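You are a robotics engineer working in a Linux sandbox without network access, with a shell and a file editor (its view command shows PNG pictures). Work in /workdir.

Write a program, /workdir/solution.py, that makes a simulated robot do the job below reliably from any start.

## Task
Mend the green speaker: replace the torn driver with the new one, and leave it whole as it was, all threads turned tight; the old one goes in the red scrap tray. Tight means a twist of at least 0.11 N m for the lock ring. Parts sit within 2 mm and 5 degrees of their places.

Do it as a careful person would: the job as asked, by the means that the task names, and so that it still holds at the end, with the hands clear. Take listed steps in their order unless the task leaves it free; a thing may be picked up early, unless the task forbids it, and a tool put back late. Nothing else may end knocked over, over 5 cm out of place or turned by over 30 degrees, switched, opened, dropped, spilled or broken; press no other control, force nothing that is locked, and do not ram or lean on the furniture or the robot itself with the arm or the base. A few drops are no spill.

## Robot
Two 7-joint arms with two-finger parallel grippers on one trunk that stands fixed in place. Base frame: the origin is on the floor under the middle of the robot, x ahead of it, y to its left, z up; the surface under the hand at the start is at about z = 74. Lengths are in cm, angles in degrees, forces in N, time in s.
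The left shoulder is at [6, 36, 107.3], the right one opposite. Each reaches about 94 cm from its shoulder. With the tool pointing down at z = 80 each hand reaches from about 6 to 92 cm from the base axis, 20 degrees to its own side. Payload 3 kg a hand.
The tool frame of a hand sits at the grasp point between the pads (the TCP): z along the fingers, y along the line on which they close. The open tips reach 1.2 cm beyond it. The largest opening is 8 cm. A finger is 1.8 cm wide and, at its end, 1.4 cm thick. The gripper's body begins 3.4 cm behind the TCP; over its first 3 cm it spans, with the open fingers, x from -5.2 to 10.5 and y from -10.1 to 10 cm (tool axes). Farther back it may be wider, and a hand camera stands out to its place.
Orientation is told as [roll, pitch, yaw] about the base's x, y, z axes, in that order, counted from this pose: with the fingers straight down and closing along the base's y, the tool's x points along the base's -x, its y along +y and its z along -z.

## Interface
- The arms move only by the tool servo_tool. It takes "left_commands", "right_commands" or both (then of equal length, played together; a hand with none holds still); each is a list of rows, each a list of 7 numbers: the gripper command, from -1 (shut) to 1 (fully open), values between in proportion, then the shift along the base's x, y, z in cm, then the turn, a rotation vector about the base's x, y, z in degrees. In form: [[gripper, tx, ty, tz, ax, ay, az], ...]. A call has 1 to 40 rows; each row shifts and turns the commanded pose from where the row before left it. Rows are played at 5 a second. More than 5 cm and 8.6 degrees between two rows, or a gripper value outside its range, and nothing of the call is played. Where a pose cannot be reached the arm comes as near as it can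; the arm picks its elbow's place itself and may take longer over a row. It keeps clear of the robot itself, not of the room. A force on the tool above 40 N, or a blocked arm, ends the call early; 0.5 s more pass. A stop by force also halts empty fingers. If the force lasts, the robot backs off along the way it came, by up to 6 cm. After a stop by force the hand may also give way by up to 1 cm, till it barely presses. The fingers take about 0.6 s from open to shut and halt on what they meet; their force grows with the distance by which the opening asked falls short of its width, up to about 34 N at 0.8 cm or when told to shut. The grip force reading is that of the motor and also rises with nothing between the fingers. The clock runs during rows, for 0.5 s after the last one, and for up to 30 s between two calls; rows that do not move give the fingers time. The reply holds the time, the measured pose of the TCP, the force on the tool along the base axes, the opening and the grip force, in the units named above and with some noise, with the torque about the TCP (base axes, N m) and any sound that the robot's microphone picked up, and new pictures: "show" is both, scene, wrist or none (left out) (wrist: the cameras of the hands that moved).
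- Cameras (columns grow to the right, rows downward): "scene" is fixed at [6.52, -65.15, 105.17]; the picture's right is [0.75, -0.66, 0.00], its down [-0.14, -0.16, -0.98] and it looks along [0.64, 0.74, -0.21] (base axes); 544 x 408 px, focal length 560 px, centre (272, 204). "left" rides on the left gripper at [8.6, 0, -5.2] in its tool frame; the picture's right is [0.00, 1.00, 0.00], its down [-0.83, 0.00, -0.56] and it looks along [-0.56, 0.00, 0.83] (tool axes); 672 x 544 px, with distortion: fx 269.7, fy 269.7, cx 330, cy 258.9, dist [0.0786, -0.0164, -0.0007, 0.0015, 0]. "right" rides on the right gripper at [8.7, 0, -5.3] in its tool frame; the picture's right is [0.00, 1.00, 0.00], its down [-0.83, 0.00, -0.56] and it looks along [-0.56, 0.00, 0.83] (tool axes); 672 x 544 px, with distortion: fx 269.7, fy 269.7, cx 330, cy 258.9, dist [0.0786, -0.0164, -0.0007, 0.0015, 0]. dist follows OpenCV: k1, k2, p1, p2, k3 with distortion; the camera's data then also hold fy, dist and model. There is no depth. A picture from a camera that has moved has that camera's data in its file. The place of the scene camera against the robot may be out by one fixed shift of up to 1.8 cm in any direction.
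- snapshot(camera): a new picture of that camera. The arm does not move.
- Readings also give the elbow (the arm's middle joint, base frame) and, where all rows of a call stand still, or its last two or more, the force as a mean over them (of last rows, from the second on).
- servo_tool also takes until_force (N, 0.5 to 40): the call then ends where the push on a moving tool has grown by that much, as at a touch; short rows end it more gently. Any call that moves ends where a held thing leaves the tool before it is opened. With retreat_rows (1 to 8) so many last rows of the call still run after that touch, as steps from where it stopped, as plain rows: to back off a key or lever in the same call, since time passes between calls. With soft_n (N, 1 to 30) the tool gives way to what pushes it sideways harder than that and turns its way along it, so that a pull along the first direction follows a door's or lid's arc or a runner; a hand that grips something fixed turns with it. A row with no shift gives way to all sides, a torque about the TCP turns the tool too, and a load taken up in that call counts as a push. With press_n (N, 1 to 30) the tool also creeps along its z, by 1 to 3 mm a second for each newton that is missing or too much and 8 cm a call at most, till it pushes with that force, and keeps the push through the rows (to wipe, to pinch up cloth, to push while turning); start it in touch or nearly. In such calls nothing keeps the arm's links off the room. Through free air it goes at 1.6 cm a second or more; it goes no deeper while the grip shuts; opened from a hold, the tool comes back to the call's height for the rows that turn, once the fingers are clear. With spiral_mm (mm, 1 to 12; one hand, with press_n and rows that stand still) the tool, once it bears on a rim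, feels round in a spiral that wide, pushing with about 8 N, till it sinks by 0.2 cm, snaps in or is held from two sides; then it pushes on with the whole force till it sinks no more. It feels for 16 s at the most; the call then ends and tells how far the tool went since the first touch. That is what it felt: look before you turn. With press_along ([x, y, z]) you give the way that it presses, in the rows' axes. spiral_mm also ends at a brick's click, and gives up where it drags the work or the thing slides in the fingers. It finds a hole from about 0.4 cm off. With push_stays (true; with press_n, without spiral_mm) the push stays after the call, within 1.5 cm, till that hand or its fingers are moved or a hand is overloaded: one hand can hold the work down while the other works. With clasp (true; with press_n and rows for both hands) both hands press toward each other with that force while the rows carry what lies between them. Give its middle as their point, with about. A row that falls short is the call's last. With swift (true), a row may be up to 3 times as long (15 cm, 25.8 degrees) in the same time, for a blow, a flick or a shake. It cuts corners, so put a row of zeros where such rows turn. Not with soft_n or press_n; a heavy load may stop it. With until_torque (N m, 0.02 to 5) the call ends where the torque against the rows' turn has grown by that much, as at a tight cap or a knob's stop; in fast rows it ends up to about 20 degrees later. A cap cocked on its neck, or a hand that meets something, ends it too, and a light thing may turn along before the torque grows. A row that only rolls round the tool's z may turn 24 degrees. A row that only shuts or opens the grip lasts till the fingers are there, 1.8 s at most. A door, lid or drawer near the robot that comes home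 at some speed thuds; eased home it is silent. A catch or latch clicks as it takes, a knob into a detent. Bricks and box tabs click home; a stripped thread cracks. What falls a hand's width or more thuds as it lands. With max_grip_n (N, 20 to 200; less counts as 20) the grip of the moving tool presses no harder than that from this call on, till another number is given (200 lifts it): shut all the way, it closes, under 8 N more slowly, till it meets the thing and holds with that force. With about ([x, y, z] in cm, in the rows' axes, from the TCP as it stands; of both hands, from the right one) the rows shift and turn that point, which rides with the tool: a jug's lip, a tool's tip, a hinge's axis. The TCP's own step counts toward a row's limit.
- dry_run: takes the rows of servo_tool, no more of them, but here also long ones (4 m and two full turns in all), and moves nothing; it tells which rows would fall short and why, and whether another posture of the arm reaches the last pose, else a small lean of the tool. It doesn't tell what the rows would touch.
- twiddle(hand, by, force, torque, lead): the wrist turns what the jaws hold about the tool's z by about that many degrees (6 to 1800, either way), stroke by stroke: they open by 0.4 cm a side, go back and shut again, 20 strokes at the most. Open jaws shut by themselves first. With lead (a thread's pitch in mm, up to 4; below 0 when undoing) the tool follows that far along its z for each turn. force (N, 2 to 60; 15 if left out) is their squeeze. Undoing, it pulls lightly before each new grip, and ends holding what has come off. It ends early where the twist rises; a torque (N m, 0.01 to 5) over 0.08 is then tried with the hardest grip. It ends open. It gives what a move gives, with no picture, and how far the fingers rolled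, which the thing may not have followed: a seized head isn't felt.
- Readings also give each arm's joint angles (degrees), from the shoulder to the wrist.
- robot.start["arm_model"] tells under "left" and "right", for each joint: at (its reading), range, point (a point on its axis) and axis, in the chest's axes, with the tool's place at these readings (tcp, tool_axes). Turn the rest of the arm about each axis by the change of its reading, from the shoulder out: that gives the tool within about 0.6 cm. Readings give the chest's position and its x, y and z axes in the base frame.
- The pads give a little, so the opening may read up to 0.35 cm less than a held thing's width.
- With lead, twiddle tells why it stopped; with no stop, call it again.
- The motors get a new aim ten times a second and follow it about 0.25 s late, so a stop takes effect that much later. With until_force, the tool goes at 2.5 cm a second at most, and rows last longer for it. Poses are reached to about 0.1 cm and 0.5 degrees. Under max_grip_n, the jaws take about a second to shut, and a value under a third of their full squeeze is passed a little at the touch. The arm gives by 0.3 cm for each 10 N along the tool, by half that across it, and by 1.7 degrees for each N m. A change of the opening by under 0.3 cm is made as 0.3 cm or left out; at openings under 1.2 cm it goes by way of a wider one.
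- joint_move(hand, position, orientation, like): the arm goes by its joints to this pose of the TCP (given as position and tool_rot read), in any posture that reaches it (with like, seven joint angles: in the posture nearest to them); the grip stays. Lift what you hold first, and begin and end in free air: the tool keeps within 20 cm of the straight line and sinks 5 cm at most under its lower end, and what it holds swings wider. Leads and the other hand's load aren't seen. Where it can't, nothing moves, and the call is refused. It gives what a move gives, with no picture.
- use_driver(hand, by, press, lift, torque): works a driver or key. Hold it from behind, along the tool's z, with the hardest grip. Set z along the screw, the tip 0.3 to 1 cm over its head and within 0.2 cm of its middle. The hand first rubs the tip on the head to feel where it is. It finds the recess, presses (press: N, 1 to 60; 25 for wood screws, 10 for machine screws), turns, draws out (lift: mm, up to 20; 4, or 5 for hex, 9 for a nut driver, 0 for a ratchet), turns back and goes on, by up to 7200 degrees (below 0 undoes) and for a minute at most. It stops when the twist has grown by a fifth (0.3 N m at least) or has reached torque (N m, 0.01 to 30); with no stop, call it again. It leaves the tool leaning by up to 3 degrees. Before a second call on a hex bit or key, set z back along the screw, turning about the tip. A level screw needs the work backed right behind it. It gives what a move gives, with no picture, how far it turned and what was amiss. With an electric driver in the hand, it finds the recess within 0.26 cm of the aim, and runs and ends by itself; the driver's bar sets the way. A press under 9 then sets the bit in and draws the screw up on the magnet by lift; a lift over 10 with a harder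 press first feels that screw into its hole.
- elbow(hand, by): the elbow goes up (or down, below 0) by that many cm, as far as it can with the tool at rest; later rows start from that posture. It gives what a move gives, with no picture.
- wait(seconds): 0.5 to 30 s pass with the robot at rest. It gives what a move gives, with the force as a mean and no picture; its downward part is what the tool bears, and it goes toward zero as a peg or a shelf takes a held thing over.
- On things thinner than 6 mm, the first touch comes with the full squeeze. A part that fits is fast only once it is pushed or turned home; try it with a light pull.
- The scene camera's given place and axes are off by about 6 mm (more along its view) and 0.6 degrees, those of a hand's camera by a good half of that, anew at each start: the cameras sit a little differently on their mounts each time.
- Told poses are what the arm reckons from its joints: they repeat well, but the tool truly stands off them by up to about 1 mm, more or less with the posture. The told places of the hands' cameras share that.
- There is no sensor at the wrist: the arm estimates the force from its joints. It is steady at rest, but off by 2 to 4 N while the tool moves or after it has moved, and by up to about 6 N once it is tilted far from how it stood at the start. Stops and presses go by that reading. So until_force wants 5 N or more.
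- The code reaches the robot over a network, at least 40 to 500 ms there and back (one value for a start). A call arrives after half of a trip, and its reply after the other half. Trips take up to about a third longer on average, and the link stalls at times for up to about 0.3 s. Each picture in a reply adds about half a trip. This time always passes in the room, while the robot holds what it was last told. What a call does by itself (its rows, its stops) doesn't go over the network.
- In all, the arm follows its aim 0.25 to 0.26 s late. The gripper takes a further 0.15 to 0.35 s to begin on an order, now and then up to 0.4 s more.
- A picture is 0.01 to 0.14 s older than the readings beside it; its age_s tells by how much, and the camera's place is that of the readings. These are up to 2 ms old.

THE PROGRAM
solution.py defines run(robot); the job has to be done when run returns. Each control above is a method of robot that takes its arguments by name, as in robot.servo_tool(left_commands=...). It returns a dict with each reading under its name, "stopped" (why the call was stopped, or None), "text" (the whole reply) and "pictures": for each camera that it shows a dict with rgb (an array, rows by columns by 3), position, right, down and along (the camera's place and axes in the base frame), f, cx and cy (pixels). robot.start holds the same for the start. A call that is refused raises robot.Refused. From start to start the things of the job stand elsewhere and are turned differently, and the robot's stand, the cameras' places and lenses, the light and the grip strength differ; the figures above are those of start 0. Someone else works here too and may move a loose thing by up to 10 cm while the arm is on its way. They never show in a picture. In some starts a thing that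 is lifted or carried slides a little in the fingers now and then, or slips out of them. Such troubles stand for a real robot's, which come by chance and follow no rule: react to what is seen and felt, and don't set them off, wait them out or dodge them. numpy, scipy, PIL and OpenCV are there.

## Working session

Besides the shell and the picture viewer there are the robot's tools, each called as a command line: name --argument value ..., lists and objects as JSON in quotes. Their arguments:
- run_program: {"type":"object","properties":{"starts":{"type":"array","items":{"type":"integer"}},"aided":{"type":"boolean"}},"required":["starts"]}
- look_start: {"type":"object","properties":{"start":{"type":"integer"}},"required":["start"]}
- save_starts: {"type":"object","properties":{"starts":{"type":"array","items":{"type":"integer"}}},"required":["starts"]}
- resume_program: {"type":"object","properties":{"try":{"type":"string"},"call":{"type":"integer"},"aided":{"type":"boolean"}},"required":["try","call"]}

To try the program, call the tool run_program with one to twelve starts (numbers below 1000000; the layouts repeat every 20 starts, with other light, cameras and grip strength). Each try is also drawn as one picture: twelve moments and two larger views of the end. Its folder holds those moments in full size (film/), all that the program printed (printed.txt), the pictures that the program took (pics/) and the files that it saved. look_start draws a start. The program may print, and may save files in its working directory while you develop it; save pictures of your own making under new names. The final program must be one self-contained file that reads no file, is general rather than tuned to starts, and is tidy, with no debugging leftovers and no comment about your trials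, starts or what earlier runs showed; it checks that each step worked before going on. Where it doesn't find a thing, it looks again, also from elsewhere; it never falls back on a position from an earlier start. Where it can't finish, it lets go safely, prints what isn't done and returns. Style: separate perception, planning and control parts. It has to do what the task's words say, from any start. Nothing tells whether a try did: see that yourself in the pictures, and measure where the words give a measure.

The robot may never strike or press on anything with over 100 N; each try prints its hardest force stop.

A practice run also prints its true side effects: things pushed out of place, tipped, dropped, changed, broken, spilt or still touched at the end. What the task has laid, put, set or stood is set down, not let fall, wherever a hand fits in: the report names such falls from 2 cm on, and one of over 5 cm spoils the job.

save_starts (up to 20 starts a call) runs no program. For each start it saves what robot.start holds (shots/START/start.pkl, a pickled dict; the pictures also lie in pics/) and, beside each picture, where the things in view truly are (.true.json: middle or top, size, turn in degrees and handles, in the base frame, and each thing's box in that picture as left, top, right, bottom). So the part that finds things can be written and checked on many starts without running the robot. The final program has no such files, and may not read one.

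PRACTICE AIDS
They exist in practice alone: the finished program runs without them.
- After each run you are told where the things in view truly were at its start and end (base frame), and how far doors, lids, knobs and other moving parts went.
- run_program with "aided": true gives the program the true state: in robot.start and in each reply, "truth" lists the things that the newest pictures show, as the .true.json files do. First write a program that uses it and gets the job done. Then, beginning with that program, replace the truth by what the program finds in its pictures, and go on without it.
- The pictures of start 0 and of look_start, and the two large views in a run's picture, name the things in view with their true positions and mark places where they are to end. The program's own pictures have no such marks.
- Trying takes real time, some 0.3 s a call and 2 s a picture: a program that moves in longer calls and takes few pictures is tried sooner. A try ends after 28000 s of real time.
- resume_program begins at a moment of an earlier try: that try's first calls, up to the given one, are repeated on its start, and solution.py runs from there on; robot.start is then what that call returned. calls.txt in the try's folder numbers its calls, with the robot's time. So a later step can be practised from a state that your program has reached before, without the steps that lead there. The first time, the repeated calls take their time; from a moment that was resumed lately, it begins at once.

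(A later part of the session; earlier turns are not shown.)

```bash
cd /workdir; cat src/2_perception.py
```

```text
# ======================================================================================================
# Perception
# ======================================================================================================

# How far a fit may move a pose: along x, y, z, then about them.
LEVEL = (2.0, 2.0, 0.0, 0.0, 0.0, 15.0)
FREE = (2.0, 2.0, 1.0, 20.0, 20.0, 15.0)
FIXED = (0.0,) * 6
MOUNT_PLAY = (0.4, 0.4, 0.7, 0.4, 0.4, 0.4)
EDGE_STEP = 0.22


class View:
    """A hand camera's picture, with where it was taken from and where the fingers were."""

    def __init__(self, picture, mount, hand, gap):
        self.rgb = cv2.GaussianBlur(picture["rgb"].astype(np.float32), (0, 0), 0.8)
        self.size = np.array(self.rgb.shape[1::-1])
        self.focal = np.array([picture["f"], picture.get("fy", picture["f"])])
        self.centre = np.array([picture["cx"], picture["cy"]])
        self.distortion = picture.get("dist", [0.0] * 5)
        self.told_origin = np.array(picture["position"], float)
        self.told_axes = np.array([picture["right"], picture["down"], picture["along"]], float)
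        self.hand, self.gap = hand, gap
        self.remount(mount)

    def remount(self, mount):
        """Correct the camera's told pose by a shift and a turn in its own axes."""
        self.mount = mount
        self.origin = self.told_origin + mount[:3] @ self.told_axes
        self.axes = Rotation.from_rotvec(mount[3:], degrees=True).as_matrix() @ self.told_axes

    @cached_property
    def contrasts(self):
        """Per colour, a measure linear in brightness, which puts edges where they are."""
        r, g, b = cv2.split(self.rgb)
        pale = self.rgb.min(2) / 90
        return np.array([(2 * g - r - b) / 80, (r - b) / 120, pale, -self.rgb.max(2) / 55, (r - g) / 100, pale])

    @cached_property
    def colours(self):
        """Per colour, how much each pixel is of it, from 0 to 1, in light or in shadow."""
        r, g, b = cv2.split(self.rgb)
        high, low = self.rgb.max(2), self.rgb.min(2)
        warm, yellow, grey = (r - g) / (r + 20), (g - b) / (r + 20), (0.3 - (high - low) / (high + 20)) / 0.12
        return np.clip([(g - np.maximum(r, b)) / (g + 20) / 0.2,
                        np.minimum((warm - 0.1) / 0.2, (yellow - 0.07) / 0.1),
                        np.minimum((low - 55) / 40, grey),
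                        np.minimum((125 - high) / 40, grey),
                        np.minimum((warm - 0.2) / 0.3, (0.2 - yellow) / 0.1)], 0, 1)

    def project(self, points):
        local = (points - self.origin) @ self.axes.T
        depth = np.maximum(local[..., 2], 0.1)
        x, y = local[..., 0] / depth, local[..., 1] / depth
        k1, k2, p1, p2, k3 = self.distortion
        r2 = np.minimum(x * x + y * y, 3.5)
        radial = 1 + r2 * (k1 + r2 * (k2 + r2 * k3))
        u = x * (radial + 2 * p1 * y) + p2 * (r2 + 2 * x * x)
        v = y * (radial + 2 * p2 * x) + p1 * (r2 + 2 * y * y)
        return np.stack([u, v], -1) * self.focal + self.centre

    def pixels(self, points):
        """Row and column of each point's pixel, and whether it is in the picture."""
        at = self.project(points)
        whole = np.clip(at + 0.5, 0, self.size - 1).astype(int)
        return whole[..., 1], whole[..., 0], ((at > 4) & (at < self.size - 5)).all(-1)

    def in_sight(self, points):
        """Whether each point is in the picture and not behind a finger."""
        local = self.hand.inv().apply(points)
        clear = self.pixels(points)[2]
        for x in (-FINGER_HALF_WIDTH, 0.0, FINGER_HALF_WIDTH):
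            share = (x - CAMERA[0]) / np.maximum(local[:, 0] - CAMERA[0], 1e-3)
            _, y, z = (CAMERA + share[:, None] * (local - CAMERA)).T
            out = np.abs(y) - self.gap / 2
            clear &= ~((share < 1) & (z > -TIP - 0.15) & (out > np.interp(z, FINGER_LEVELS, FINGER_INSIDE) - 0.15)
                       & (out < np.interp(z, FINGER_LEVELS, FINGER_OUTSIDE) + 0.15))
        return clear

    def match_edges(self, edges, pose, reach):
        """For the edge elements in sight: their indices and normals, and the place, offset and height of the step."""
        points = pose.apply(edges[:, :3])
        tangent, face, away = (pose.turn.apply(edges[:, k:k + 3]) for k in (3, 6, 9))
        sight = unit(self.origin - points)
        facing = (face * sight).sum(1)
        coloured = (edges[:, 12] != SHINY) | (2 * facing * face[:, 2] - sight[:, 2] > 0.1)
        index = np.flatnonzero((facing > 0.05) & ((away * sight).sum(1) < 0.05) & coloured & self.in_sight(points))
        at = self.project(points[index])
        along = unit(self.project(points[index] + 0.01 * tangent[index]) - at)
        normal = along[:, ::-1] * (-1, 1)
        steps = np.arange(-reach - 2, reach + 2.1, 0.5)
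        profile = self.contrast_at(edges[index, 12:].astype(int), at[:, None] + steps[:, None] * normal[:, None])
        rise, offsets = profile[:, 6:] - profile[:, :-6], steps[3:-3]
        best = (rise * (1 - 0.4 * (offsets / reach) ** 2))[:, 1:-1].argmax(1) + 1
        before, peak, after = (rise[np.arange(len(best)), best + k] for k in (-1, 0, 1))
        offset = offsets[best] + np.clip((after - before) / np.maximum(8 * peak - 4 * (before + after), 1e-4), -0.5, 0.5)
        return index, normal, at + offset[:, None] * normal, offset, peak

    def contrast_at(self, colour, at):
        at = np.clip(at, 0, self.size - 1.001)
        (u, v), (a, b) = np.moveaxis(at.astype(int), -1, 0), np.moveaxis(at % 1, -1, 0)
        c = self.contrasts
        return ((c[colour, v, u] * (1 - a) + c[colour, v, u + 1] * a) * (1 - b)
                + (c[colour, v + 1, u] * (1 - a) + c[colour, v + 1, u + 1] * a) * b)

    def colour_match(self, spot_list, points):
        """How well the picture has the spots' colours at these points (..., spot, 3), from 0 to 1."""
        row, column, inside = self.pixels(points)
        amount = self.colours[spot_list[:, 3].astype(int), row, column]
        return (np.where(spot_list[:, 4] > 0, amount, 1 - amount) * inside).mean(-1)


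def fit(edges, views, pose, play, mount_play=FIXED, reaches=(8, 4, 2.5)):
    """Move a pose, and the camera's mount if it has play, till the edges lie on the steps in the pictures."""
    play = np.r_[play, mount_play]
    free = play > 0
    mount = views[0].mount

    def moved(values):
        change = np.zeros(12)
        change[free] = values * play[free]
        if free[6:].any():
            for view in views:
                view.remount(mount + change[6:])
        return Pose(pose.place + change[:3], Rotation.from_rotvec(change[3:6], degrees=True) * pose.turn)

    def misfit(values, matches):
        points = moved(values).apply(edges[:, :3])
        gaps = np.concatenate([((view.project(points[index]) - target) * normal).sum(1)[step > EDGE_STEP]
                               for view, (index, normal, target, _, step) in zip(views, matches)])
        scale = reach / 5
        return np.r_[np.sign(gaps) * scale * np.sqrt(np.log1p((gaps / scale) ** 2)), 0.7 * values]

    values = np.zeros(free.sum())
    for reach in reaches:
        matches = [view.match_edges(edges, moved(values), reach) for view in views]
        values = least_squares(misfit, values, args=(matches,), method="lm", xtol=1e-4, ftol=1e-4).x
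    return moved(values)


def support(edges, views, pose, tolerance=1.2):
    """The share of the edge elements in sight that lie on a step."""
    hits = np.concatenate([(np.abs(offset) < tolerance) & (step > EDGE_STEP)
                           for _, _, _, offset, step in (view.match_edges(edges, pose, 3) for view in views)])
    return hits.sum() / max(len(hits), 30)


def score(thing, views, pose):
    """How sure the pictures make it that the thing has this pose, from 0 to 1."""
    marks = thing.spots_for(pose.turn)
    points = pose.apply(marks[:, :3])
    seen = [(view, view.in_sight(points)) for view in views]
    colour = [view.colour_match(marks[keep], points[keep]) for view, keep in seen if keep.sum() > 0.4 * len(keep)]
    return support(thing.edges, views, pose) * np.mean(colour) if colour else 0.0


def looks_torn(view, pose):
    """The torn driver's cone is much paler than its flange; the new one's is as dark."""
    cone, flange = (view.rgb[view.pixels(pose.apply(loop(circle(32), radius, z)))[:2]].mean(1)
                    for radius, z in ((0.85, 0.15), (1.68, 0.25)))
    return np.percentile(cone, 60) > 1.7 * np.median(flange)


def hole_is_dark(view, pose):
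    """Whether a driver hangs under a held gasket, so that nothing else shows through it."""
    probes = np.vstack([spots(circle(24), radius, 0.0, DARK) for radius in (0.8, 1.0, 1.2)])
    points = pose.apply(probes[:, :3])
    keep = view.in_sight(points) & (view.hand.inv().apply(points)[:, 0] > 0)
    return keep.sum() > 3 and view.colour_match(probes[keep], points[keep]) > 0.7


def upright_turns(thing):
    return [turned(yaw) for yaw in np.arange(0, thing.symmetry or 1, 7.5)]


def level_turns(thing):
    turns = upright_turns(thing)
    return turns + [turn * turned(0, 180) for turn in turns if thing.has_back]


def tilted_turns(thing):
    if thing.symmetry:
        return [turned(way, tilt) * turned(spin)
                for way, tilt, spin in lattice(range(0, 360, 15), range(15, 180, 15), range(0, 180, 45))]
    return [turned(way, tilt) * turned(-way) for tilt in range(10, 180 if thing.has_back else 80, 10)
            for way in np.linspace(0, 360, round(30 * np.sin(np.radians(tilt))) + 1, endpoint=False)]


def search(thing, views, ground, around, radius, turns, play, step=0.3, count=6):
    """The best poses, each with its score, in which the thing could rest on the ground near a place."""
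    span = np.arange(-radius, radius + 1e-6, step)
    places = lattice(span + around[0], span + around[1], [0])
    tops = places + np.outer(ground(places) + 2 * thing.foot, UP)
    hint = np.max([view.colour_match(thing.spots[:1], tops[:, None]) for view in views], 0).reshape(len(span), -1)
    near = cv2.dilate(np.uint8(hint > 0.6), np.ones((2 * int(thing.radius / step) + 1,) * 2, np.uint8))
    places = places[near.ravel() > 0]
    found = []
    for turn in turns:
        marks = thing.spots_for(turn)
        hull, points = turn.apply(thing.hull), turn.apply(marks[:, :3])
        places[:, 2] = (ground(places[:, None] + hull) - hull[:, 2]).max(1)
        likeness = sum(view.colour_match(marks, places[:, None] + points) for view in views)
        found += [(likeness[k], Pose(places[k].copy(), turn)) for k in np.argsort(-likeness)[:300]]
    picked = []
    for _, pose in sorted(found, key=lambda item: -item[0])[:1500]:
        if len(picked) < count and all(apart(pose.place, other.place) > 1.0 or pose.axis @ other.axis < 0.93
                                       for other in picked):
            picked.append(pose)
    fitted = [fit(thing.edges, views, pose, play) for pose in picked]
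    return sorted(((score(thing, views, pose), pose) for pose in fitted), key=lambda item: -item[0])


class BareMat:
    """How far each place near the speaker is from anything that does not have the mat's colour."""
    CELL, HALF = 0.25, 35.0

    def __init__(self, view, speaker):
        span = np.arange(-self.HALF, self.HALF, self.CELL)
        places = lattice(span, span, [0]) + speaker.place
        rgb = view.rgb[view.pixels(places)[:2]] + 5
        hue = rgb / rgb.sum(1, keepdims=True)
        seen = view.in_sight(places)
        mat_hue = np.median(hue[seen & (np.abs(apart(places, speaker.place) - 10) < 2)], 0)
        bare = seen & (np.linalg.norm(hue - mat_hue, axis=1) < 0.06)
        bare = cv2.medianBlur(np.uint8(bare).reshape(len(span), -1), 3)
        self.room = cv2.distanceTransform(bare, cv2.DIST_L2, 5) * self.CELL
        self.corner = speaker.place[:2] - self.HALF

    def __call__(self, points):
        cell = np.clip((points[..., :2] - self.corner) / self.CELL + 0.5, 0, len(self.room) - 1).astype(int)
        return self.room[cell[..., 0], cell[..., 1]]
```

```bash
cd /workdir; cat src/3_planning.py
```

```text
# ======================================================================================================
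# Planning
# ======================================================================================================

# A stance is a pose of the hand as six numbers: x, y, z, roll, pitch, yaw, with the yaw not wrapped.
WRIST_BACK, WRIST_ASIDE, ARM_SPAN = 20.7, 8.8, 70.0
YAW_RANGE = {"left": (-190.0, 100.0), "right": (-100.0, 190.0)}   # about the bearing from the shoulder
EASY_REACH = 66.0
PITCHES = range(-35, 66, 5)
HAND_BODY = np.vstack([lattice(np.linspace(-3, 3, 5), np.linspace(-10, 10, 15), [3.4]),
                       lattice(np.linspace(-10.5, 5.2, 12), (-2.5, 0, 2.5), [3.4]),
                       lattice((-10.5, 6.5), (-4, 0, 4), (7, 12))])


def hand_pose(stance):
    return Pose(stance[:3], turned(*stance[:2:-1]))


def finger_points(gap):
    levels = np.linspace(FINGER_LEVELS[0], FINGER_LEVELS[-1], 5)
    inside, outside = (np.interp(levels, FINGER_LEVELS, side) for side in (FINGER_INSIDE, FINGER_OUTSIDE))
    return np.array([(x, sign * (gap / 2 + out), z)
                     for z, near, far in zip(levels, inside, outside) for out in np.linspace(near, far, 4)
                     for x in (-FINGER_HALF_WIDTH, 0, FINGER_HALF_WIDTH) for sign in (1, -1)])


class Ground:
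    """A height map of the table with the clamped speaker, if it is known, and the given things."""
    CELL, HALF = 0.1, 45.0

    def __init__(self, centre, speaker=None, poses=()):
        self.corner = centre[:2] - self.HALF
        self.heights = {0.0: np.full((round(2 * self.HALF / self.CELL),) * 2, centre[2], np.float32)}
        if speaker:
            for x0, x1, y0, y1, top in FIXTURE + PEGS:
                self.paint(speaker.apply(lattice((x0, x1), (y0, y1), [top])))
            self.paint(speaker.apply(loop(circle(), NECK_RADIUS, NECK_TOP)))
            self.paint(speaker.apply(loop(circle(), BORE_RADIUS, BORE_FLOOR)), hollow=True)
        for thing, pose in sorted(poses, key=lambda item: item[0] is not TRAY):
            if thing is TRAY:
                self.paint(pose.apply(thing.hull))
                self.paint(pose.apply(lattice((-1, 1), (-1, 1), [-1]) * (thing.hull.max(0) - TRAY_WALL)), hollow=True)
            else:
                self.paint(pose.apply(thing.hull))

    def paint(self, points, hollow=False):
        """Raise the map to the points' top within their outline, or cut it down to that."""
        heights = self.heights[0.0]
        inside = np.zeros(heights.shape, np.uint8)
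        cv2.fillConvexPoly(inside, cv2.convexHull(self.cells(points)[:, ::-1].astype(np.int32)), 1)
        top = points[:, 2].max()
        heights[inside > 0] = top if hollow else np.maximum(heights[inside > 0], top)

    def cells(self, points):
        return np.clip((points[..., :2] - self.corner) / self.CELL + 0.5, 0, 2 * self.HALF / self.CELL - 1).astype(int)

    def __call__(self, points, margin=0.0):
        """The greatest height within the margin of each point."""
        if margin not in self.heights:
            disc = cv2.getStructuringElement(cv2.MORPH_ELLIPSE, (2 * round(margin / self.CELL) + 1,) * 2)
            self.heights[margin] = cv2.dilate(self.heights[0.0], disc)
        cell = self.cells(points)
        return self.heights[margin][cell[..., 0], cell[..., 1]]

    def headroom(self, points, margin):
        return (points[..., 2] - self(points, margin)).min(-1)

    def rest(self, thing, pose):
        """The pose raised or lowered till the thing rests on the ground."""
        return pose.shifted(-self.headroom(pose.apply(thing.hull), 0.0) * UP)

    def crowding(self, hand, gap):
        """A cost for how near the hand comes to things; infinite if it would touch them."""
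        fingers, body = hand.apply(finger_points(gap)), hand.apply(HAND_BODY)
        if self.headroom(fingers, 0.1) < -0.15 or self.headroom(body, 0.5) < 0.3:
            return np.inf
        return (sum(self.headroom(fingers, margin) < -0.15 for margin in (0.3, 0.6))
                + 2 * (self.headroom(body, 1.2) < 0.7))


@dataclass(frozen=True)
class Reach:
    """Where an arm can put its hand."""
    side: str
    shoulder: np.ndarray
    setbacks: list   # stances that the hand did not get to, or in which it missed its part

    def doubt(self, stance):
        """A cost for being like a stance that has failed."""
        return 5 * sum(apart(stance, other) < 2.5 and np.abs(stance - other)[3:].max() < 20 for other in self.setbacks)

    def spans(self, hand):
        outward = (hand.place - self.shoulder) * (1, 1, 0)
        outward = unit(outward - hand.axis * (outward @ hand.axis))
        return np.linalg.norm(hand.place + WRIST_BACK * hand.axis - WRIST_ASIDE * outward - self.shoulder) < ARM_SPAN

    def yaw_limits(self, place):
        return np.add(YAW_RANGE[self.side], bearing(place - self.shoulder))

    def stance(self, place, pitch, yaw):
        """The stance with this yaw, give or take a full turn, or None if the arm cannot take it."""
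        low, high = self.yaw_limits(place)
        stance = np.r_[place, 0.0, pitch, low + (yaw - low) % 360]
        return stance if stance[5] <= high and self.spans(hand_pose(stance)) else None

    def drawn_in(self, place, distance):
        """The place, moved level towards the shoulder till it is no farther than the distance from it."""
        outward = (place - self.shoulder) * (1, 1, 0)
        return place - unit(outward) * max(0.0, np.linalg.norm(outward) - distance)

    def viewpoint(self, target, yaw, height):
        """An upright stance from which the camera sees the target: over it, or higher and short of it if it is far."""
        place = self.drawn_in(target, ARM_SPAN + WRIST_ASIDE - 2)
        short = apart(place, target)
        if short > 2:
            ahead = bearing(target - self.shoulder)
            yaw = ahead + np.clip(wrap(yaw - ahead), -60, 60)
        return np.r_[place + (height + short) * UP, 0.0, 0.0, np.clip(yaw, *self.yaw_limits(place))]


def awkwardness(pitch, yaw, square):
    """The cost of a stance: an upright hand that is square to the speaker costs nothing."""
    return np.abs(pitch) / 2 + np.abs(wrap(yaw - square)) / 45


def grasps(part, pose, reach, ground, square):
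    """The stances, each with its cost, in which the arm can take the part."""
    upright, level = pose.tilt < 6, abs(pose.tilt - 90) > 84
    middle = pose.place + (part.stem * pose.axis if pose.tilt > 135 else 0)
    depth = part.grip[2] if upright or part is GASKET else min(part.grip[2], 0.7)
    if part.symmetry:
        sides = pose.turn.apply([(0, 1, 0), (0, -1, 0), (1, 0, 0), (-1, 0, 0)])
        yaws = [bearing(side) - 90 for side in sides if abs(side[2]) < 0.5]
    else:
        yaws = (square if level else bearing(pose.axis)) + np.arange(0, 360, 15)
    for yaw in yaws:
        axis, closing = turned(-yaw).apply(pose.axis), turned(yaw).apply([0.0, 1.0, 0.0])
        slope, skew = (0, 0) if level else np.degrees(np.arctan2([axis[0], abs(axis[1])], [axis[2], np.hypot(*axis[::2])]))
        if skew > 30 and part is not GASKET:
            continue
        wall = part.grip[1] * unit(closing - pose.axis * axis[1])
        for pitch in range(0, 31, 5) if upright else PITCHES:
            hand = Pose(middle + wall + depth * turned(yaw, pitch).apply(UP), turned(yaw, pitch))
            if not upright:
                room = ground.headroom(hand.apply(finger_points(part.widths[0])), 0.0), ground.headroom(hand.apply(HAND_BODY), 0.5)
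                hand = hand.shifted(np.clip(max(-room[0], 0.35 - room[1]), 0, 0.35) * UP)
            stance = reach.stance(hand.place, pitch, yaw)
            if stance is not None:
                cost = awkwardness(pitch, yaw, square) / (1 if upright else 5) + abs(pitch - slope) / 20 + skew
                yield cost + reach.doubt(stance) + ground.crowding(hand_pose(stance), part.opening), stance


def placing(part, hold, goals, reach, ground, square, seating, limit=np.inf):
    """The cost and stance that best put the held part at a goal, as near to upright as may be; None if over the limit."""
    upright = -np.degrees(np.arctan2(hold.axis[0], hold.axis[2]))
    pitches, yaws = [upright] if seating else [upright, *PITCHES], square + np.arange(0, 360, 15)
    if seating and part.symmetry:
        yaws = [goals[0].yaw - (turned(0, upright) * hold.turn).as_euler("xyz", degrees=True)[2]]
    options = lattice(range(len(goals)), [pitch for pitch in pitches if PITCHES[0] <= pitch <= PITCHES[-1]], yaws)
    costs = options[:, 0] / 4 + awkwardness(*options.T[1:], square) + 4 * np.abs(wrap(options[:, 1] - upright))
    best = None
    for cost, (rank, pitch, yaw) in zip(np.sort(costs), options[costs.argsort()]):
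        if cost >= limit:
            break
        goal, turn = goals[int(rank)], turned(yaw, pitch)
        pose = Pose(goal.place, turn * hold.turn)
        pose = pose if seating else ground.rest(part, pose)
        stance = reach.stance(pose.place - turn.apply(hold.place), pitch, yaw)
        if stance is not None and pose.apply(part.hull)[:, 2].min() < goal.place[2] - part.foot + 0.8:
            hand = hand_pose(stance).shifted(0.4 * UP if seating or part is GASKET else 0)
            cost += reach.doubt(stance) + ground.crowding(hand, release_gap(part))
            if cost < limit:
                limit, best = cost, (cost, stance)
    return best


def release_gap(part):
    return min(part.widths[0] + 1.4, part.opening)


def parking_places(part, speaker, bare, ground, reach, count=4):
    """Poses on the bare mat, best first: near the speaker but not behind it, with room and within easy reach."""
    span = np.arange(-26.0, 26.1)
    places = lattice(span, span, [part.foot]) + speaker.place
    fingers = finger_points(part.opening)
    outline = speaker.turn.apply(np.vstack([part.hull, fingers[fingers[:, 2] < 1] + part.grip]))
    room = bare(places[:, None] + outline).min(1)
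    headroom = ground.headroom(places[:, None] + speaker.turn.apply(HAND_BODY + part.grip), 1.2)
    cost = apart(places, speaker.place) - 2.5 * np.minimum(room, 3.0) + 10 * (headroom < 0.7)
    cost += 0.5 * np.maximum(apart(places, reach.shoulder) - EASY_REACH + 4, 0)
    cost += np.maximum(places[:, 0] - speaker.place[0], 0)
    cost[(room < 0.7) | (apart(places, reach.shoulder) > ARM_SPAN + 6)] = np.inf
    chosen = []
    while len(chosen) < count and np.isfinite(cost.min()):
        chosen.append(Pose(places[cost.argmin()], speaker.turn))
        cost[apart(places, chosen[-1].place) < 4] = np.inf
    return chosen


def tray_places(tray):
    """Poses for a driver on the tray's floor, the middle first."""
    floor = TRAY_WALL - TRAY.foot + TORN.foot
    return [tray * Pose(np.array([x, y, floor]), turned(0))
            for x, y in ((0, 0), (0, -2), (0, 2), (-1.5, -2), (-1.5, 2), (1.5, -2), (1.5, 2))]


def route(start, goal, hub, ground, points):
    """Stances from over the start to over the goal, high enough for the hand's points; large turns are made over the hub."""
    stops = [start, goal]
    swing = abs(goal[5] - start[5])
    if swing > 100 or abs(goal[4] - start[4]) > 6 or (swing > 20 and abs(goal[4]) > 6):
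        level = max(start[2], goal[2])
        stops[1:1] = [np.r_[hub[:2], level, start[3:]], np.r_[hub[:2], level, goal[3:]]]
    way = np.vstack([np.linspace(a, b, 2 + int(np.abs((b - a) * (2, 2, 0, 0.3, 0.3, 0.3)).max()))
                     for a, b in zip(stops, stops[1:])])
    safe = max(stance[2] - ground.headroom(hand_pose(stance).apply(points), 1.2) for stance in way) + 0.9
    return [np.r_[stop[:2], max(stop[2], safe), stop[3:]] for stop in stops]
```

```bash
cd /workdir; sed -n 1,330p src/4_control.py
```

```text
# ======================================================================================================
# Control
# ======================================================================================================

REST = {"left": np.array([40.0, 48.0, 108.0, 0.0, 0.0, 0.0]), "right": np.array([40.0, -44.0, 106.0, 0.0, 0.0, 0.0])}
FULL_GAP = 8.0
STILL = [0.0] * 6
SURE, LIKELY, FAINT = 0.55, 0.4, 0.3   # scores
TIGHT = 0.25   # N m, well over the 0.11 that is asked for
TRIES = 12


class Mishap(Exception):
    """A step went wrong in a way that another try may mend."""


class Unfinished(Exception):
    """The job cannot go on."""


class Arm:
    """One arm with its gripper and camera."""

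    def __init__(self, robot, side):
        self.robot, self.side = robot, side
        shoulder = np.array(robot.start["chest position"]) + (6.0, 36.0 if side == "left" else -36.0, 0.0)
        self.reach = Reach(side, shoulder, [])
        self.mount = np.zeros(6)
        self.command = 1.0
        self.read(robot.start)

    def read(self, reply):
        self.reply = reply
        self.gap = reply[f"{self.side}_grip_width"]
        self.stance = np.r_[reply[f"{self.side}_position"], reply[f"{self.side}_tool_rot"]].astype(float)
        wrist = reply[f"{self.side}_joint angles"][6] * (1 if self.side == "left" else -1)
        wound = bearing(self.stance[:3] - self.reach.shoulder) + wrist
        self.stance[5] = wound + wrap(self.stance[5] - wound)

    @property
    def pose(self):
        return hand_pose(self.stance)

    @property
    def height(self):
        return self.stance[2]

    def heard(self, sound):
        return sound in self.reply["text"]

    def play(self, rows, **options):
        """Play rows of shifts and turns; True if they were stopped."""
        for first in range(0, len(rows), 40):
            commands = [[self.command, *map(float, row)] for row in rows[first:first + 40]]
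            self.read(self.robot.servo_tool(**{f"{self.side}_commands": commands}, **options))
            if self.reply["stopped"]:
                return True
        return False

    def move(self, goal, step=3.0, **options):
        change = goal - self.stance
        if np.linalg.norm(change[:3]) < 0.1 and np.abs(change[3:]).max() < 0.7:
            return
        count = int(np.ceil(max(np.linalg.norm(change[:3]) / step, np.abs(change[3:]).sum() / 8)))
        turns = [hand_pose(stance).turn for stance in np.linspace(self.stance, goal, count + 1)]
        rows = [[*change[:3] / count, *(b * a.inv()).as_rotvec(degrees=True)] for a, b in zip(turns, turns[1:])]
        if self.play(rows + [STILL], **options):
            raise Mishap(self.reply["stopped"])
        if np.linalg.norm((goal - self.stance)[:3]) > 0.8:
            raise Mishap("the arm fell short of its goal")

    def lift(self, height, step=3.0, **options):
        self.move(raised(self.stance, height), step, **options)

    def lower_to(self, goal):
        self.move(goal, 0.5, until_force=12)

    def settle(self, goal):
        """Trim away what a free move has left between the hand and its goal."""
        for _ in range(4):
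            shift = (goal - self.stance)[:3]
            turn = (hand_pose(goal).turn * self.pose.turn.inv()).as_rotvec(degrees=True)
            if apart(shift, 0) < 0.035 and abs(shift[2]) < 0.07 and np.linalg.norm(turn) < 0.5:
                return
            if np.linalg.norm(shift) > 1 or np.linalg.norm(turn) > 5 or self.play([[*shift, *turn], STILL]):
                raise Mishap("the hand does not settle")

    def feel_down(self, lowest, force):
        """Go down slowly till the force grows by so much; True if it did."""
        count = int(np.ceil((self.height - lowest) / 0.1))
        return count > 0 and self.play([[0, 0, (lowest - self.height) / count, 0, 0, 0]] * count, until_force=force)

    def touch(self, expected, force=6, beyond=0.6):
        """Feel down to about an expected height; a stop well above it is tried again, as the force reading drifts."""
        for _ in range(2):
            if not self.feel_down(expected - beyond, force) or self.height < expected + 0.3:
                break

    def fingers(self, gap):
        command = min(2 * gap / FULL_GAP - 1, 1.0)
        if command != self.command:
            self.command = command
            self.play([STILL] * 2)

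    def holds(self, part):
        return self.command == -1 and any(-0.3 < self.gap - width < 0.35 for width in part.widths)

    def twiddle(self, **options):
        """Turn the ring stroke by stroke; gives the robot's account of why it ended."""
        self.read(self.robot.twiddle(hand=self.side, force=20, **options))
        self.command = None
        return self.reply["text"]

    def look(self):
        picture = self.robot.snapshot(camera=self.side)["pictures"][self.side]
        return View(picture, self.mount, self.pose, self.gap)


def shifted(stance, shift):
    return stance + (*shift, 0, 0, 0)


def raised(stance, height):
    return shifted(stance, height * UP)


class Bench:
    """The two arms and what is known of the things: moves the hands round them and keeps track of them."""

    def __init__(self, robot):
        self.arms = {side: Arm(robot, side) for side in ("right", "left")}
        self.arm = self.arms["right"]
        self.calibrated = set()
        self.speaker = None
        self.poses = {}
        self.load = self.hold = None   # the part in the hand, and its pose in the hand's frame
        self.bare = None

    # ---- what is known

    @property
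    def square(self):
        return self.speaker.yaw

    def ground(self, *without):
        poses = [(thing, pose) for thing, pose in self.poses.items() if thing not in (*without, self.load)]
        return Ground(self.speaker.place, self.speaker, poses)

    def seat(self, part):
        return self.speaker.shifted(part.seat * UP)

    def on_axis(self, part, pose):
        """Whether the part lies level on its seat or a little over it."""
        seat = self.seat(part)
        return (apart(pose.place, seat.place) < 0.35 and -0.3 < pose.place[2] - seat.place[2] < 0.75 and pose.tilt < 8
                and (not part.symmetry or abs(wrap(pose.yaw - seat.yaw, part.symmetry)) < 5))

    def seated(self, part, pose):
        off = pose.place - self.seat(part).place
        return self.on_axis(part, pose) and apart(off, 0) < 0.15 and abs(off[2]) < 0.14 and pose.tilt < 3

    def on_mat(self, part, pose):
        return pose.tilt < 6 and abs(pose.place[2] - part.foot - self.speaker.place[2]) < 0.3

    def in_tray(self, pose):
        return (np.abs(self.poses[TRAY].inv().apply(pose.place)[:2]) < TRAY.hull.max(0)[:2] - 1).all()

    # ---- moving

    def travel(self, goal):
        arm = self.arm
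        points = np.vstack([HAND_BODY, finger_points(arm.gap)] + ([self.hold.apply(self.load.hull)] if self.load else []))
        hub = arm.reach.drawn_in(self.speaker.place, EASY_REACH)
        above, *stops = route(arm.stance, goal, hub, self.ground(), points)
        try:
            arm.move(above, 1.0 if self.load else 3.0)
            for stop in stops:
                arm.move(stop, 2.0 if self.load else 3.0)
            arm.lower_to(goal)
        except Mishap:
            if not self.load or arm.holds(self.load):
                arm.reach.setbacks.append(goal)
            raise

    def use(self, side):
        """Work on with this arm, the other out of its way."""
        arm = self.arms[side]
        if arm is not self.arm:
            self.withdraw()
            arm.read(self.arm.reply)
            self.arm = arm
            arm.move(arm.reach.viewpoint(self.speaker.place, self.square, 24))
        if side not in self.calibrated:
            self.calibrate(FIXTURE_EDGES, self.speaker, (0.1, 0.1, 0.1, 0, 0, 0.5), ((0, 0, 11), (0, 20, 16), (-90, 0, 9)))

    def withdraw(self):
        self.travel(self.arm.reach.viewpoint(self.arm.reach.drawn_in(self.speaker.place, EASY_REACH), 0, 24))
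        self.arm.move(REST[self.arm.side])

    # ---- looking

    def look_at(self, target, yaw=0.0, height=6.5):
        self.travel(self.arm.reach.viewpoint(target, self.square + yaw, height))
        return self.arm.look()

    def calibrate(self, edges, pose, play, stations):
        """Find how the camera sits on the hand from pictures of one target; stations are (yaw, pitch, height)."""
        arm, views = self.arm, []
        for yaw, pitch, height in stations:
            stance = arm.reach.viewpoint(pose.place, self.square + yaw, height)
            stance[4] = pitch
            if pitch:
                stance[:3] = arm.reach.drawn_in(stance[:3], EASY_REACH)
            self.travel(stance)
            views.append(arm.look())
        pose = fit(edges, views, pose, play, MOUNT_PLAY, (14, 10, 6, 4, 2.5))
        if support(edges, views, pose) < LIKELY:
            raise Mishap("the camera's calibration does not fit its pictures")
        arm.mount = views[0].mount
        self.calibrated.add(arm.side)
        return pose

    def find_speaker(self):
        """Find the grille from high up, then measure it and the right camera's mount together."""
        right, left = self.arms["right"], self.arms["left"]
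        left.move(REST["left"])
        right.read(left.reply)
        for x, y, yaw in ((56, -8, 0), (54, 10, 15), (54, -26, -10), (42, -8, 0), (66, -8, 0)):
            right.move(np.array([x, y, 102, 0, 0, yaw], float))
            centre = np.array([x + 8, y, NOMINAL_TABLE])
            table = Ground(centre + (GRILLE.seat - GRILLE.foot) * UP)
            play = (2.0, 2.0, 2.0, 0.0, 0.0, 15.0)
            for likeness, pose in search(GRILLE, [right.look()], table, centre, 26, upright_turns(GRILLE), play):
                if likeness < SURE or abs(pose.place[2] - GRILLE.seat - NOMINAL_TABLE) > 3:
                    continue
                self.place_speaker(pose)
                try:
                    stations = ((0, 0, 12), (0, 20, 12), (90, 0, 9), (180, 0, 9), (0, 0, 6))
                    self.place_speaker(self.calibrate(GRILLE.edges, self.poses[GRILLE], play, stations))
                    return
                except Mishap:
                    right.move(np.r_[right.stance[:2], 102, 0, 0, 0])
        raise Unfinished("the speaker is not to be seen")

    def place_speaker(self, grille):
        self.speaker = Pose(grille.place - GRILLE.seat * UP, turned(wrap(grille.yaw, 180)))
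        self.poses = {part: self.seat(part) for part in (TORN, GASKET, RING, GRILLE)}

    def overviews(self):
        for x, y in ((-5, 0), (0, -14), (0, 12), (8, -4), (-14, -4)):
            yield self.look_at(self.speaker.place + (x, y, 0), height=24)

    def sightings(self, thing, view, around, radius, tilted=False):
        """Where the thing seems to be in one picture, best first."""
        turns, play, step = (tilted_turns(thing)[::2], FREE, 0.6) if tilted else (level_turns(thing), LEVEL, 0.3)
        found = search(thing, [view], self.ground(thing), around, radius, turns, play, step)
        return [(likeness, self.keep_yaw(thing, pose)) for likeness, pose in found if self.is_itself(thing, [view], pose)]

    def is_itself(self, thing, views, pose):
        """Tell the two drivers apart: by the face if a picture shows it, else by where the other one is."""
        if thing not in DRIVERS:
            return True
        facing = [view for view in views if unit(view.origin - pose.place) @ pose.axis > 0.6]
        if facing:
            return (np.mean([looks_torn(view, pose) for view in facing]) >= 0.5) == (thing is TORN)
        other = self.poses.get(NEW if thing is TORN else TORN)
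        return not other or apart(pose.place, other.place) > 2.5

    def keep_yaw(self, thing, pose):
        """Of the turns that look alike, the one nearest to how the thing last stood."""
        if not thing.symmetry or thing not in self.poses:
            return pose
        alike = (pose.turn, pose.turn * turned(180))
        return Pose(pose.place, min(alike, key=lambda turn: (turn * self.poses[thing].turn.inv()).magnitude()))

    def survey(self):
        """From high up, see where the mat is bare and catch up with loose things that were moved."""
        view = next(self.overviews())
        self.bare = BareMat(view, self.speaker)
        for thing in (TRAY, NEW, GRILLE, RING, GASKET):
            last = self.poses.get(thing)
            if last and (not self.on_mat(thing, last) or score(thing, [view], fit(thing.edges, [view], last, LEVEL)) > SURE):
                continue
            for likeness, pose in self.sightings(thing, view, *((last.place, 13) if last else (self.speaker.place, 30)))[:1]:
                if likeness > SURE and self.on_mat(thing, pose):
                    self.poses[thing] = pose

    def locate(self, thing):
        """Look closely where the thing was last, then wherever wider looks suggest."""
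        self.use(self.arm.side)
        for place in self.leads(thing):
            pose = self.inspect(thing, place)
            if pose:
                self.poses[thing] = pose
                return pose
        raise Unfinished(f"the {thing.name} is not to be found")

    def leads(self, thing):
        tried = [self.poses[thing].place] if thing in self.poses else []
        yield from tried
        for view in self.overviews():
            for tilted in (False, True) if thing.seat and tried else (False,):
                for likeness, pose in self.sightings(thing, view, self.speaker.place, 32, tilted)[:2]:
                    if likeness > FAINT and all(apart(pose.place, place) > 4 for place in tried):
                        tried.append(pose.place)
                        yield pose.place

    def inspect(self, thing, place):
        """The thing's pose if it is near the place: one picture does for it upright on the mat, else it takes more."""
        ground = self.ground(thing)
        height = 14 if thing is TRAY else 6.5
        target = np.r_[place[:2], max(place[2], ground(place))]
        views = [self.look_at(target, 0, height)]
        on_speaker = thing.seat and apart(place, self.speaker.place) < 3
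        if not on_speaker:
            for likeness, pose in self.sightings(thing, views[0], place, 13)[:1]:
                if likeness > SURE and (self.on_mat(thing, pose) or thing is TORN and self.in_tray(pose)):
                    return pose
        views.append(self.look_at(target, 90 if self.arm.side == "right" else -90, height))
        if on_speaker:
            shape = SEATED_DRIVER if thing in DRIVERS else thing
            for rise in (0.0, 0.5):
                pose = self.keep_yaw(thing, fit(shape.edges, views, self.seat(thing).shifted(rise * UP), FREE))
                if score(shape, views, pose) > SURE and self.on_axis(thing, pose) and self.is_itself(thing, views, pose):
                    return pose
        views.append(self.look_at(target, -75 if self.arm.side == "right" else 75, height))
        turns = level_turns(thing) + (tilted_turns(thing) if thing.seat else [])
        for likeness, pose in search(thing, views, ground, place, 7, turns, FREE, count=10):
            if likeness > LIKELY and self.is_itself(thing, views, pose):
                return self.keep_yaw(thing, pose)
```

```bash
cd /workdir; sed -n 330,640p src/4_control.py
```

```text
                return self.keep_yaw(thing, pose)
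        return None

    def look_at_load(self):
        """Measure how the part sits in the fingers. A black driver may not show over the black neck."""
        view = self.arm.look()
        pose = fit(self.load.edges, [view], view.hand * self.hold, (0.5, 0.5, 0.3, 10, 10, 5), reaches=(12, 8, 4, 2.5))
        if score(self.load, [view], pose) > SURE:
            self.hold = view.hand.inv() * pose
        elif self.load not in DRIVERS:
            raise Mishap(f"the {self.load.name} has shifted in the fingers")
        return view, view.hand * self.hold


class Repair(Bench):
    """The job, step by step."""

    def __init__(self, robot):
        super().__init__(robot)
        self.peels = 0
        self.offered = set()   # parts that have been brought to the speaker since what they lie on was last checked
        self.fastened = set()
        self.fastenings = Counter()   # per part, since it came onto its seat

    # ---- taking and setting down

    def plan_grasp(self, part, pose, goals, seating):
        """The side and stance that take the part and can stand it at one of the goals."""
        ground = self.ground(part)
        options = [(cost + 3 * (side == "left"), side, stance) for side, arm in self.arms.items()
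                   for cost, stance in grasps(part, pose, arm.reach, ground, self.square) if np.isfinite(cost)]
        limit, best = np.inf, None
        for cost, side, stance in sorted(options, key=lambda option: option[0]):
            hold = hand_pose(stance).inv() * pose
            found = placing(part, hold, goals, self.arms[side].reach, ground, self.square, seating, limit - cost)
            if found:
                limit, best = cost + found[0], (side, stance)
        if not best:
            raise Unfinished(f"no hand can get at the {part.name}")
        return best

    def grasp(self, part, goals, seating=False):
        """Shut the fingers on the part where it was just located."""
        pose = self.poses[part]
        if self.on_axis(part, pose):
            pose = Pose(np.r_[self.speaker.place[:2], pose.place[2]], turned(pose.yaw))
        side, stance = self.plan_grasp(part, pose, goals, seating)
        self.use(side)
        arm = self.arm
        arm.fingers(part.opening)
        self.travel(raised(stance, 4))
        if self.on_mat(part, pose):
            view = arm.look()
            now = fit(part.edges, [view], pose, LEVEL)
            if score(part, [view], now) < LIKELY:
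                raise Mishap(f"the {part.name} was moved")
            stance = stance + (*(now.place - pose.place), 0, 0, wrap(now.yaw - pose.yaw) if part.symmetry else 0)
            pose = now
        if part is GASKET:
            self.reach_down_to_gasket(stance, stuck=self.on_axis(part, pose))
        else:
            arm.lower_to(stance)
            arm.settle(stance)
        arm.fingers(0)
        if not arm.holds(part):
            arm.reach.setbacks.append(stance)
            raise Mishap(f"the fingers missed the {part.name}")
        hold = arm.pose.inv() * pose
        self.load, self.hold = part, Pose(hold.place * (1, part is GASKET, 1), hold.turn)

    def reach_down_to_gasket(self, stance, stuck):
        """The gasket is so low that the tips feel for what it lies on."""
        arm = self.arm
        arm.lower_to(raised(stance, 0.7))
        arm.settle(raised(stance, 0.7))
        arm.touch(stance[2], 5, beyond=0.4)
        if not stuck:
            arm.play([[0, 0, 0.12, 0, 0, 0], STILL])

    def carry(self, goals, seating, clearance):
        """Bring the held part over the best of the goals; gives the stance in which it stands there."""
        found = placing(self.load, self.hold, goals, self.arm.reach, self.ground(), self.square, seating)
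        if not found:
            raise Mishap(f"there is no place for the {self.load.name}")
        self.travel(raised(found[1], clearance))
        self.check_load()
        return found[1]

    def check_load(self):
        if not self.arm.holds(self.load):
            raise Mishap(f"the {self.load.name} slipped out")

    def set_down(self, stance):
        arm = self.arm
        arm.lower_to(raised(stance, 0.8))
        if self.load is GASKET:
            arm.feel_down(stance[2] + 0.15, 6)
        else:
            arm.touch(stance[2], beyond=1.0)
        self.let_go()

    def let_go(self):
        part, self.load = self.load, None
        self.poses[part] = self.arm.pose * self.hold
        self.arm.fingers(release_gap(part))
        self.arm.lift(3)

    def parking(self, part):
        return parking_places(part, self.speaker, self.bare, self.ground(), self.arms["right"].reach)

    def recover(self):
        """After a mishap: set down what is still held, and get the open hand clear."""
        part, arm = self.load, self.arm
        if part and arm.holds(part) and not self.on_axis(part, arm.pose * self.hold):
            with suppress(Mishap):
                self.set_down(self.carry(self.parking(part), False, 1.5))
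        if self.load:
            if arm.holds(part):
                arm.feel_down(self.speaker.place[2] + TIP, 6)
            self.poses[part] = self.ground().rest(part, arm.pose * self.hold)
            self.load = None
        arm.fingers(max(arm.gap + 0.8, 1.9))
        arm.play([[0, 0, 0.5, 0, 0, 0]] * 7)

    def persist(self, attempt, part):
        """Make attempts till one finds that its aim is met."""
        for _ in range(TRIES):
            try:
                if attempt(part):
                    return
            except Mishap as mishap:
                print(f"{part.name}: {mishap}; trying again")
                self.recover()
        raise Unfinished(f"{TRIES} tries with the {part.name} have failed")

    # ---- taking apart

    def take_off(self, part):
        if self.on_mat(part, self.locate(part)):
            return True
        self.park(part)
        return False

    def park(self, part):
        mounted = self.on_axis(part, self.poses[part])
        self.survey()
        goals = self.parking(part)
        self.grasp(part, goals)
        if mounted:
            {GRILLE: self.pull_grille, RING: self.unscrew_ring, GASKET: self.peel_gasket}.get(part, self.check_load)()
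        self.set_down(self.carry(goals, False, 1.5))

    def pull_grille(self):
        self.arm.lift(1.0, step=0.1)

    def unscrew_ring(self):
        arm = self.arm
        for _ in range(3):
            account = arm.twiddle(by=-1000, lead=-2)
            arm.fingers(0)
            if "come off" in account:
                arm.lift(1.5, step=0.4, until_force=15)
                return
        raise Mishap("the lock ring does not come off")

    def peel_gasket(self):
        """The gasket clings to the driver: lift its gripped side first, and put the driver back if it comes along."""
        arm = self.arm
        gripped_at = arm.height
        ahead, sideways = turned(arm.stance[5]).apply(np.eye(3)[:2])
        self.peels += 1
        slide = min(0.1 * self.peels, 0.25) * sideways
        rows = [[*slide / 8, *3 * ahead]] * 8 + [STILL] + [[*(1.3 * UP - slide) / 6, *-4 * ahead]] * 6
        if arm.play(rows, about=(-3.5 * sideways - TIP * UP).tolist()):
            raise Mishap(arm.reply["stopped"])
        self.check_load()
        view, pose = self.look_at_load()
        if hole_is_dark(view, pose):
            arm.settle(shifted(arm.stance, (self.speaker.place - pose.place) * (1, 1, 0)))
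            arm.touch(gripped_at, 5, beyond=0.3)
            self.let_go()
            raise Mishap("the driver came up with it")

    def scrap(self, part):
        pose = self.locate(part)
        if TRAY not in self.poses or not self.on_axis(part, pose):
            self.locate(TRAY)
        if self.in_tray(pose):
            return True
        self.survey()
        self.grasp(part, tray_places(self.poses[TRAY]))
        self.carry(tray_places(self.poses[TRAY]), False, 4.0)
        found = self.sightings(TRAY, self.arm.look(), self.poses[TRAY].place, 13)
        if not found or found[0][0] < FAINT:
            raise Mishap("the tray was moved")
        self.poses[TRAY] = found[0][1]
        self.set_down(self.carry(tray_places(self.poses[TRAY]), False, 4.0))
        return False

    # ---- putting together

    def put_on(self, part):
        self.use("right")
        pose = self.locate(part)
        if self.seated(part, pose) and part in self.fastened:
            return True
        self.fastened.discard(part)
        if self.on_axis(part, pose) and self.fastenings[part] < 2:
            if part is not GASKET:
                self.grasp(part, [self.seat(part)], seating=True)
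            self.fasten(part)
        elif not self.on_mat(part, pose):
            self.fastenings[part] = 0
            self.park(part)
        elif part in self.offered and part in LIES_ON:
            self.offered.remove(part)
            self.persist(self.put_on, LIES_ON[part])
        else:
            self.grasp(part, [self.seat(part)], seating=True)
            self.offered.add(part)
            self.insert(part)
            self.fasten(part)
        return False

    def fasten(self, part):
        self.fastenings[part] += 1
        {NEW: self.let_go, GASKET: self.press_gasket, RING: self.screw_ring, GRILLE: self.snap_grille}[part]()
        self.fastened.add(part)

    def insert(self, part):
        """Line the held part up over its seat by sight, and feel it down onto it."""
        arm, seat = self.arm, self.seat(part)
        clearance = {NEW: 2.8, GASKET: 1.2, RING: 1.9, GRILLE: 2.8}[part]
        self.carry([seat], True, clearance)
        _, pose = self.look_at_load()
        if pose.tilt > 10:
            raise Mishap(f"the {part.name} hangs askew in the fingers")
        righting = Rotation.from_rotvec(np.cross(pose.axis, UP)) if pose.tilt > 1.5 else turned(0)
        turn = turned(wrap(seat.yaw - pose.yaw, 180) if part.symmetry else 0) * righting * arm.pose.turn
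        angles = turn.as_euler("xyz", degrees=True)
        stance = np.r_[seat.place - turn.apply(self.hold.place), arm.stance[3:] + wrap(angles - arm.stance[3:])]
        over = raised(stance, clearance - 0.5)
        arm.move(over)
        arm.settle(over)
        arm.touch(stance[2] + (0.5 if part is RING else 0.1), 5 if part is GASKET else 7)
        self.check_load()
        if arm.height > stance[2] + (0.9 if part is RING else 0.7) and part is not GASKET:
            arm.play([STILL] * 2, press_n=8, spiral_mm=2.5)
        if arm.height > stance[2] + (0.9 if part is RING else 0.7):
            raise Mishap(f"the {part.name} catches above its seat")

    def press_gasket(self):
        """Push the gasket down round the driver's boss with a tip on either side."""
        arm = self.arm
        if self.load:
            self.let_go()
        top = self.seat(GASKET).place + (GASKET.foot + TIP) * UP
        arm.fingers(2.5)
        stance = np.r_[top, 0, 0, self.square]
        self.travel(raised(stance, 0.8))
        arm.touch(top[2], 10, beyond=0.4)
        arm.lift(2)

    def screw_ring(self):
        arm = self.arm
        for _ in range(3):
            if "torque asked" in arm.twiddle(by=1000, lead=2, torque=TIGHT):
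                self.let_go()
                self.poses[RING] = self.seat(RING)
                return
        raise Mishap("the lock ring does not come tight")

    def snap_grille(self):
        arm = self.arm
        home = arm.height - ((arm.pose * self.hold).place - self.seat(GRILLE).place)[2]
        for force in (25, 36):
            arm.feel_down(home - 1.2, force)
            if arm.heard("snap"):
                break
        self.let_go()

    # ---- the whole job

    def run(self):
        steps = [("take off the grille", self.take_off, GRILLE), ("take off the lock ring", self.take_off, RING),
                 ("take off the gasket", self.take_off, GASKET), ("put the torn driver in the tray", self.scrap, TORN),
                 ("seat the new driver", self.put_on, NEW), ("put the gasket back", self.put_on, GASKET),
                 ("screw the lock ring tight", self.put_on, RING), ("snap the grille on", self.put_on, GRILLE)]
        troubles = (Unfinished, Mishap, self.arm.robot.Refused)
        try:
            self.find_speaker()
            while steps:
                self.persist(*steps[0][1:])
                steps.pop(0)
            print("Done: the speaker is whole with its new driver, and the torn one is in the scrap tray.")
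        except troubles as trouble:
            print(f"Stopped: {trouble}. Not done: {', '.join(name for name, _, _ in steps)}.")
            with suppress(*troubles):
                self.recover()
        if self.speaker:
            try:
                self.withdraw()
            except troubles as trouble:
                print(f"The hand could not be drawn all the way back: {trouble}.")


def run(robot):
    Repair(robot).run()
```

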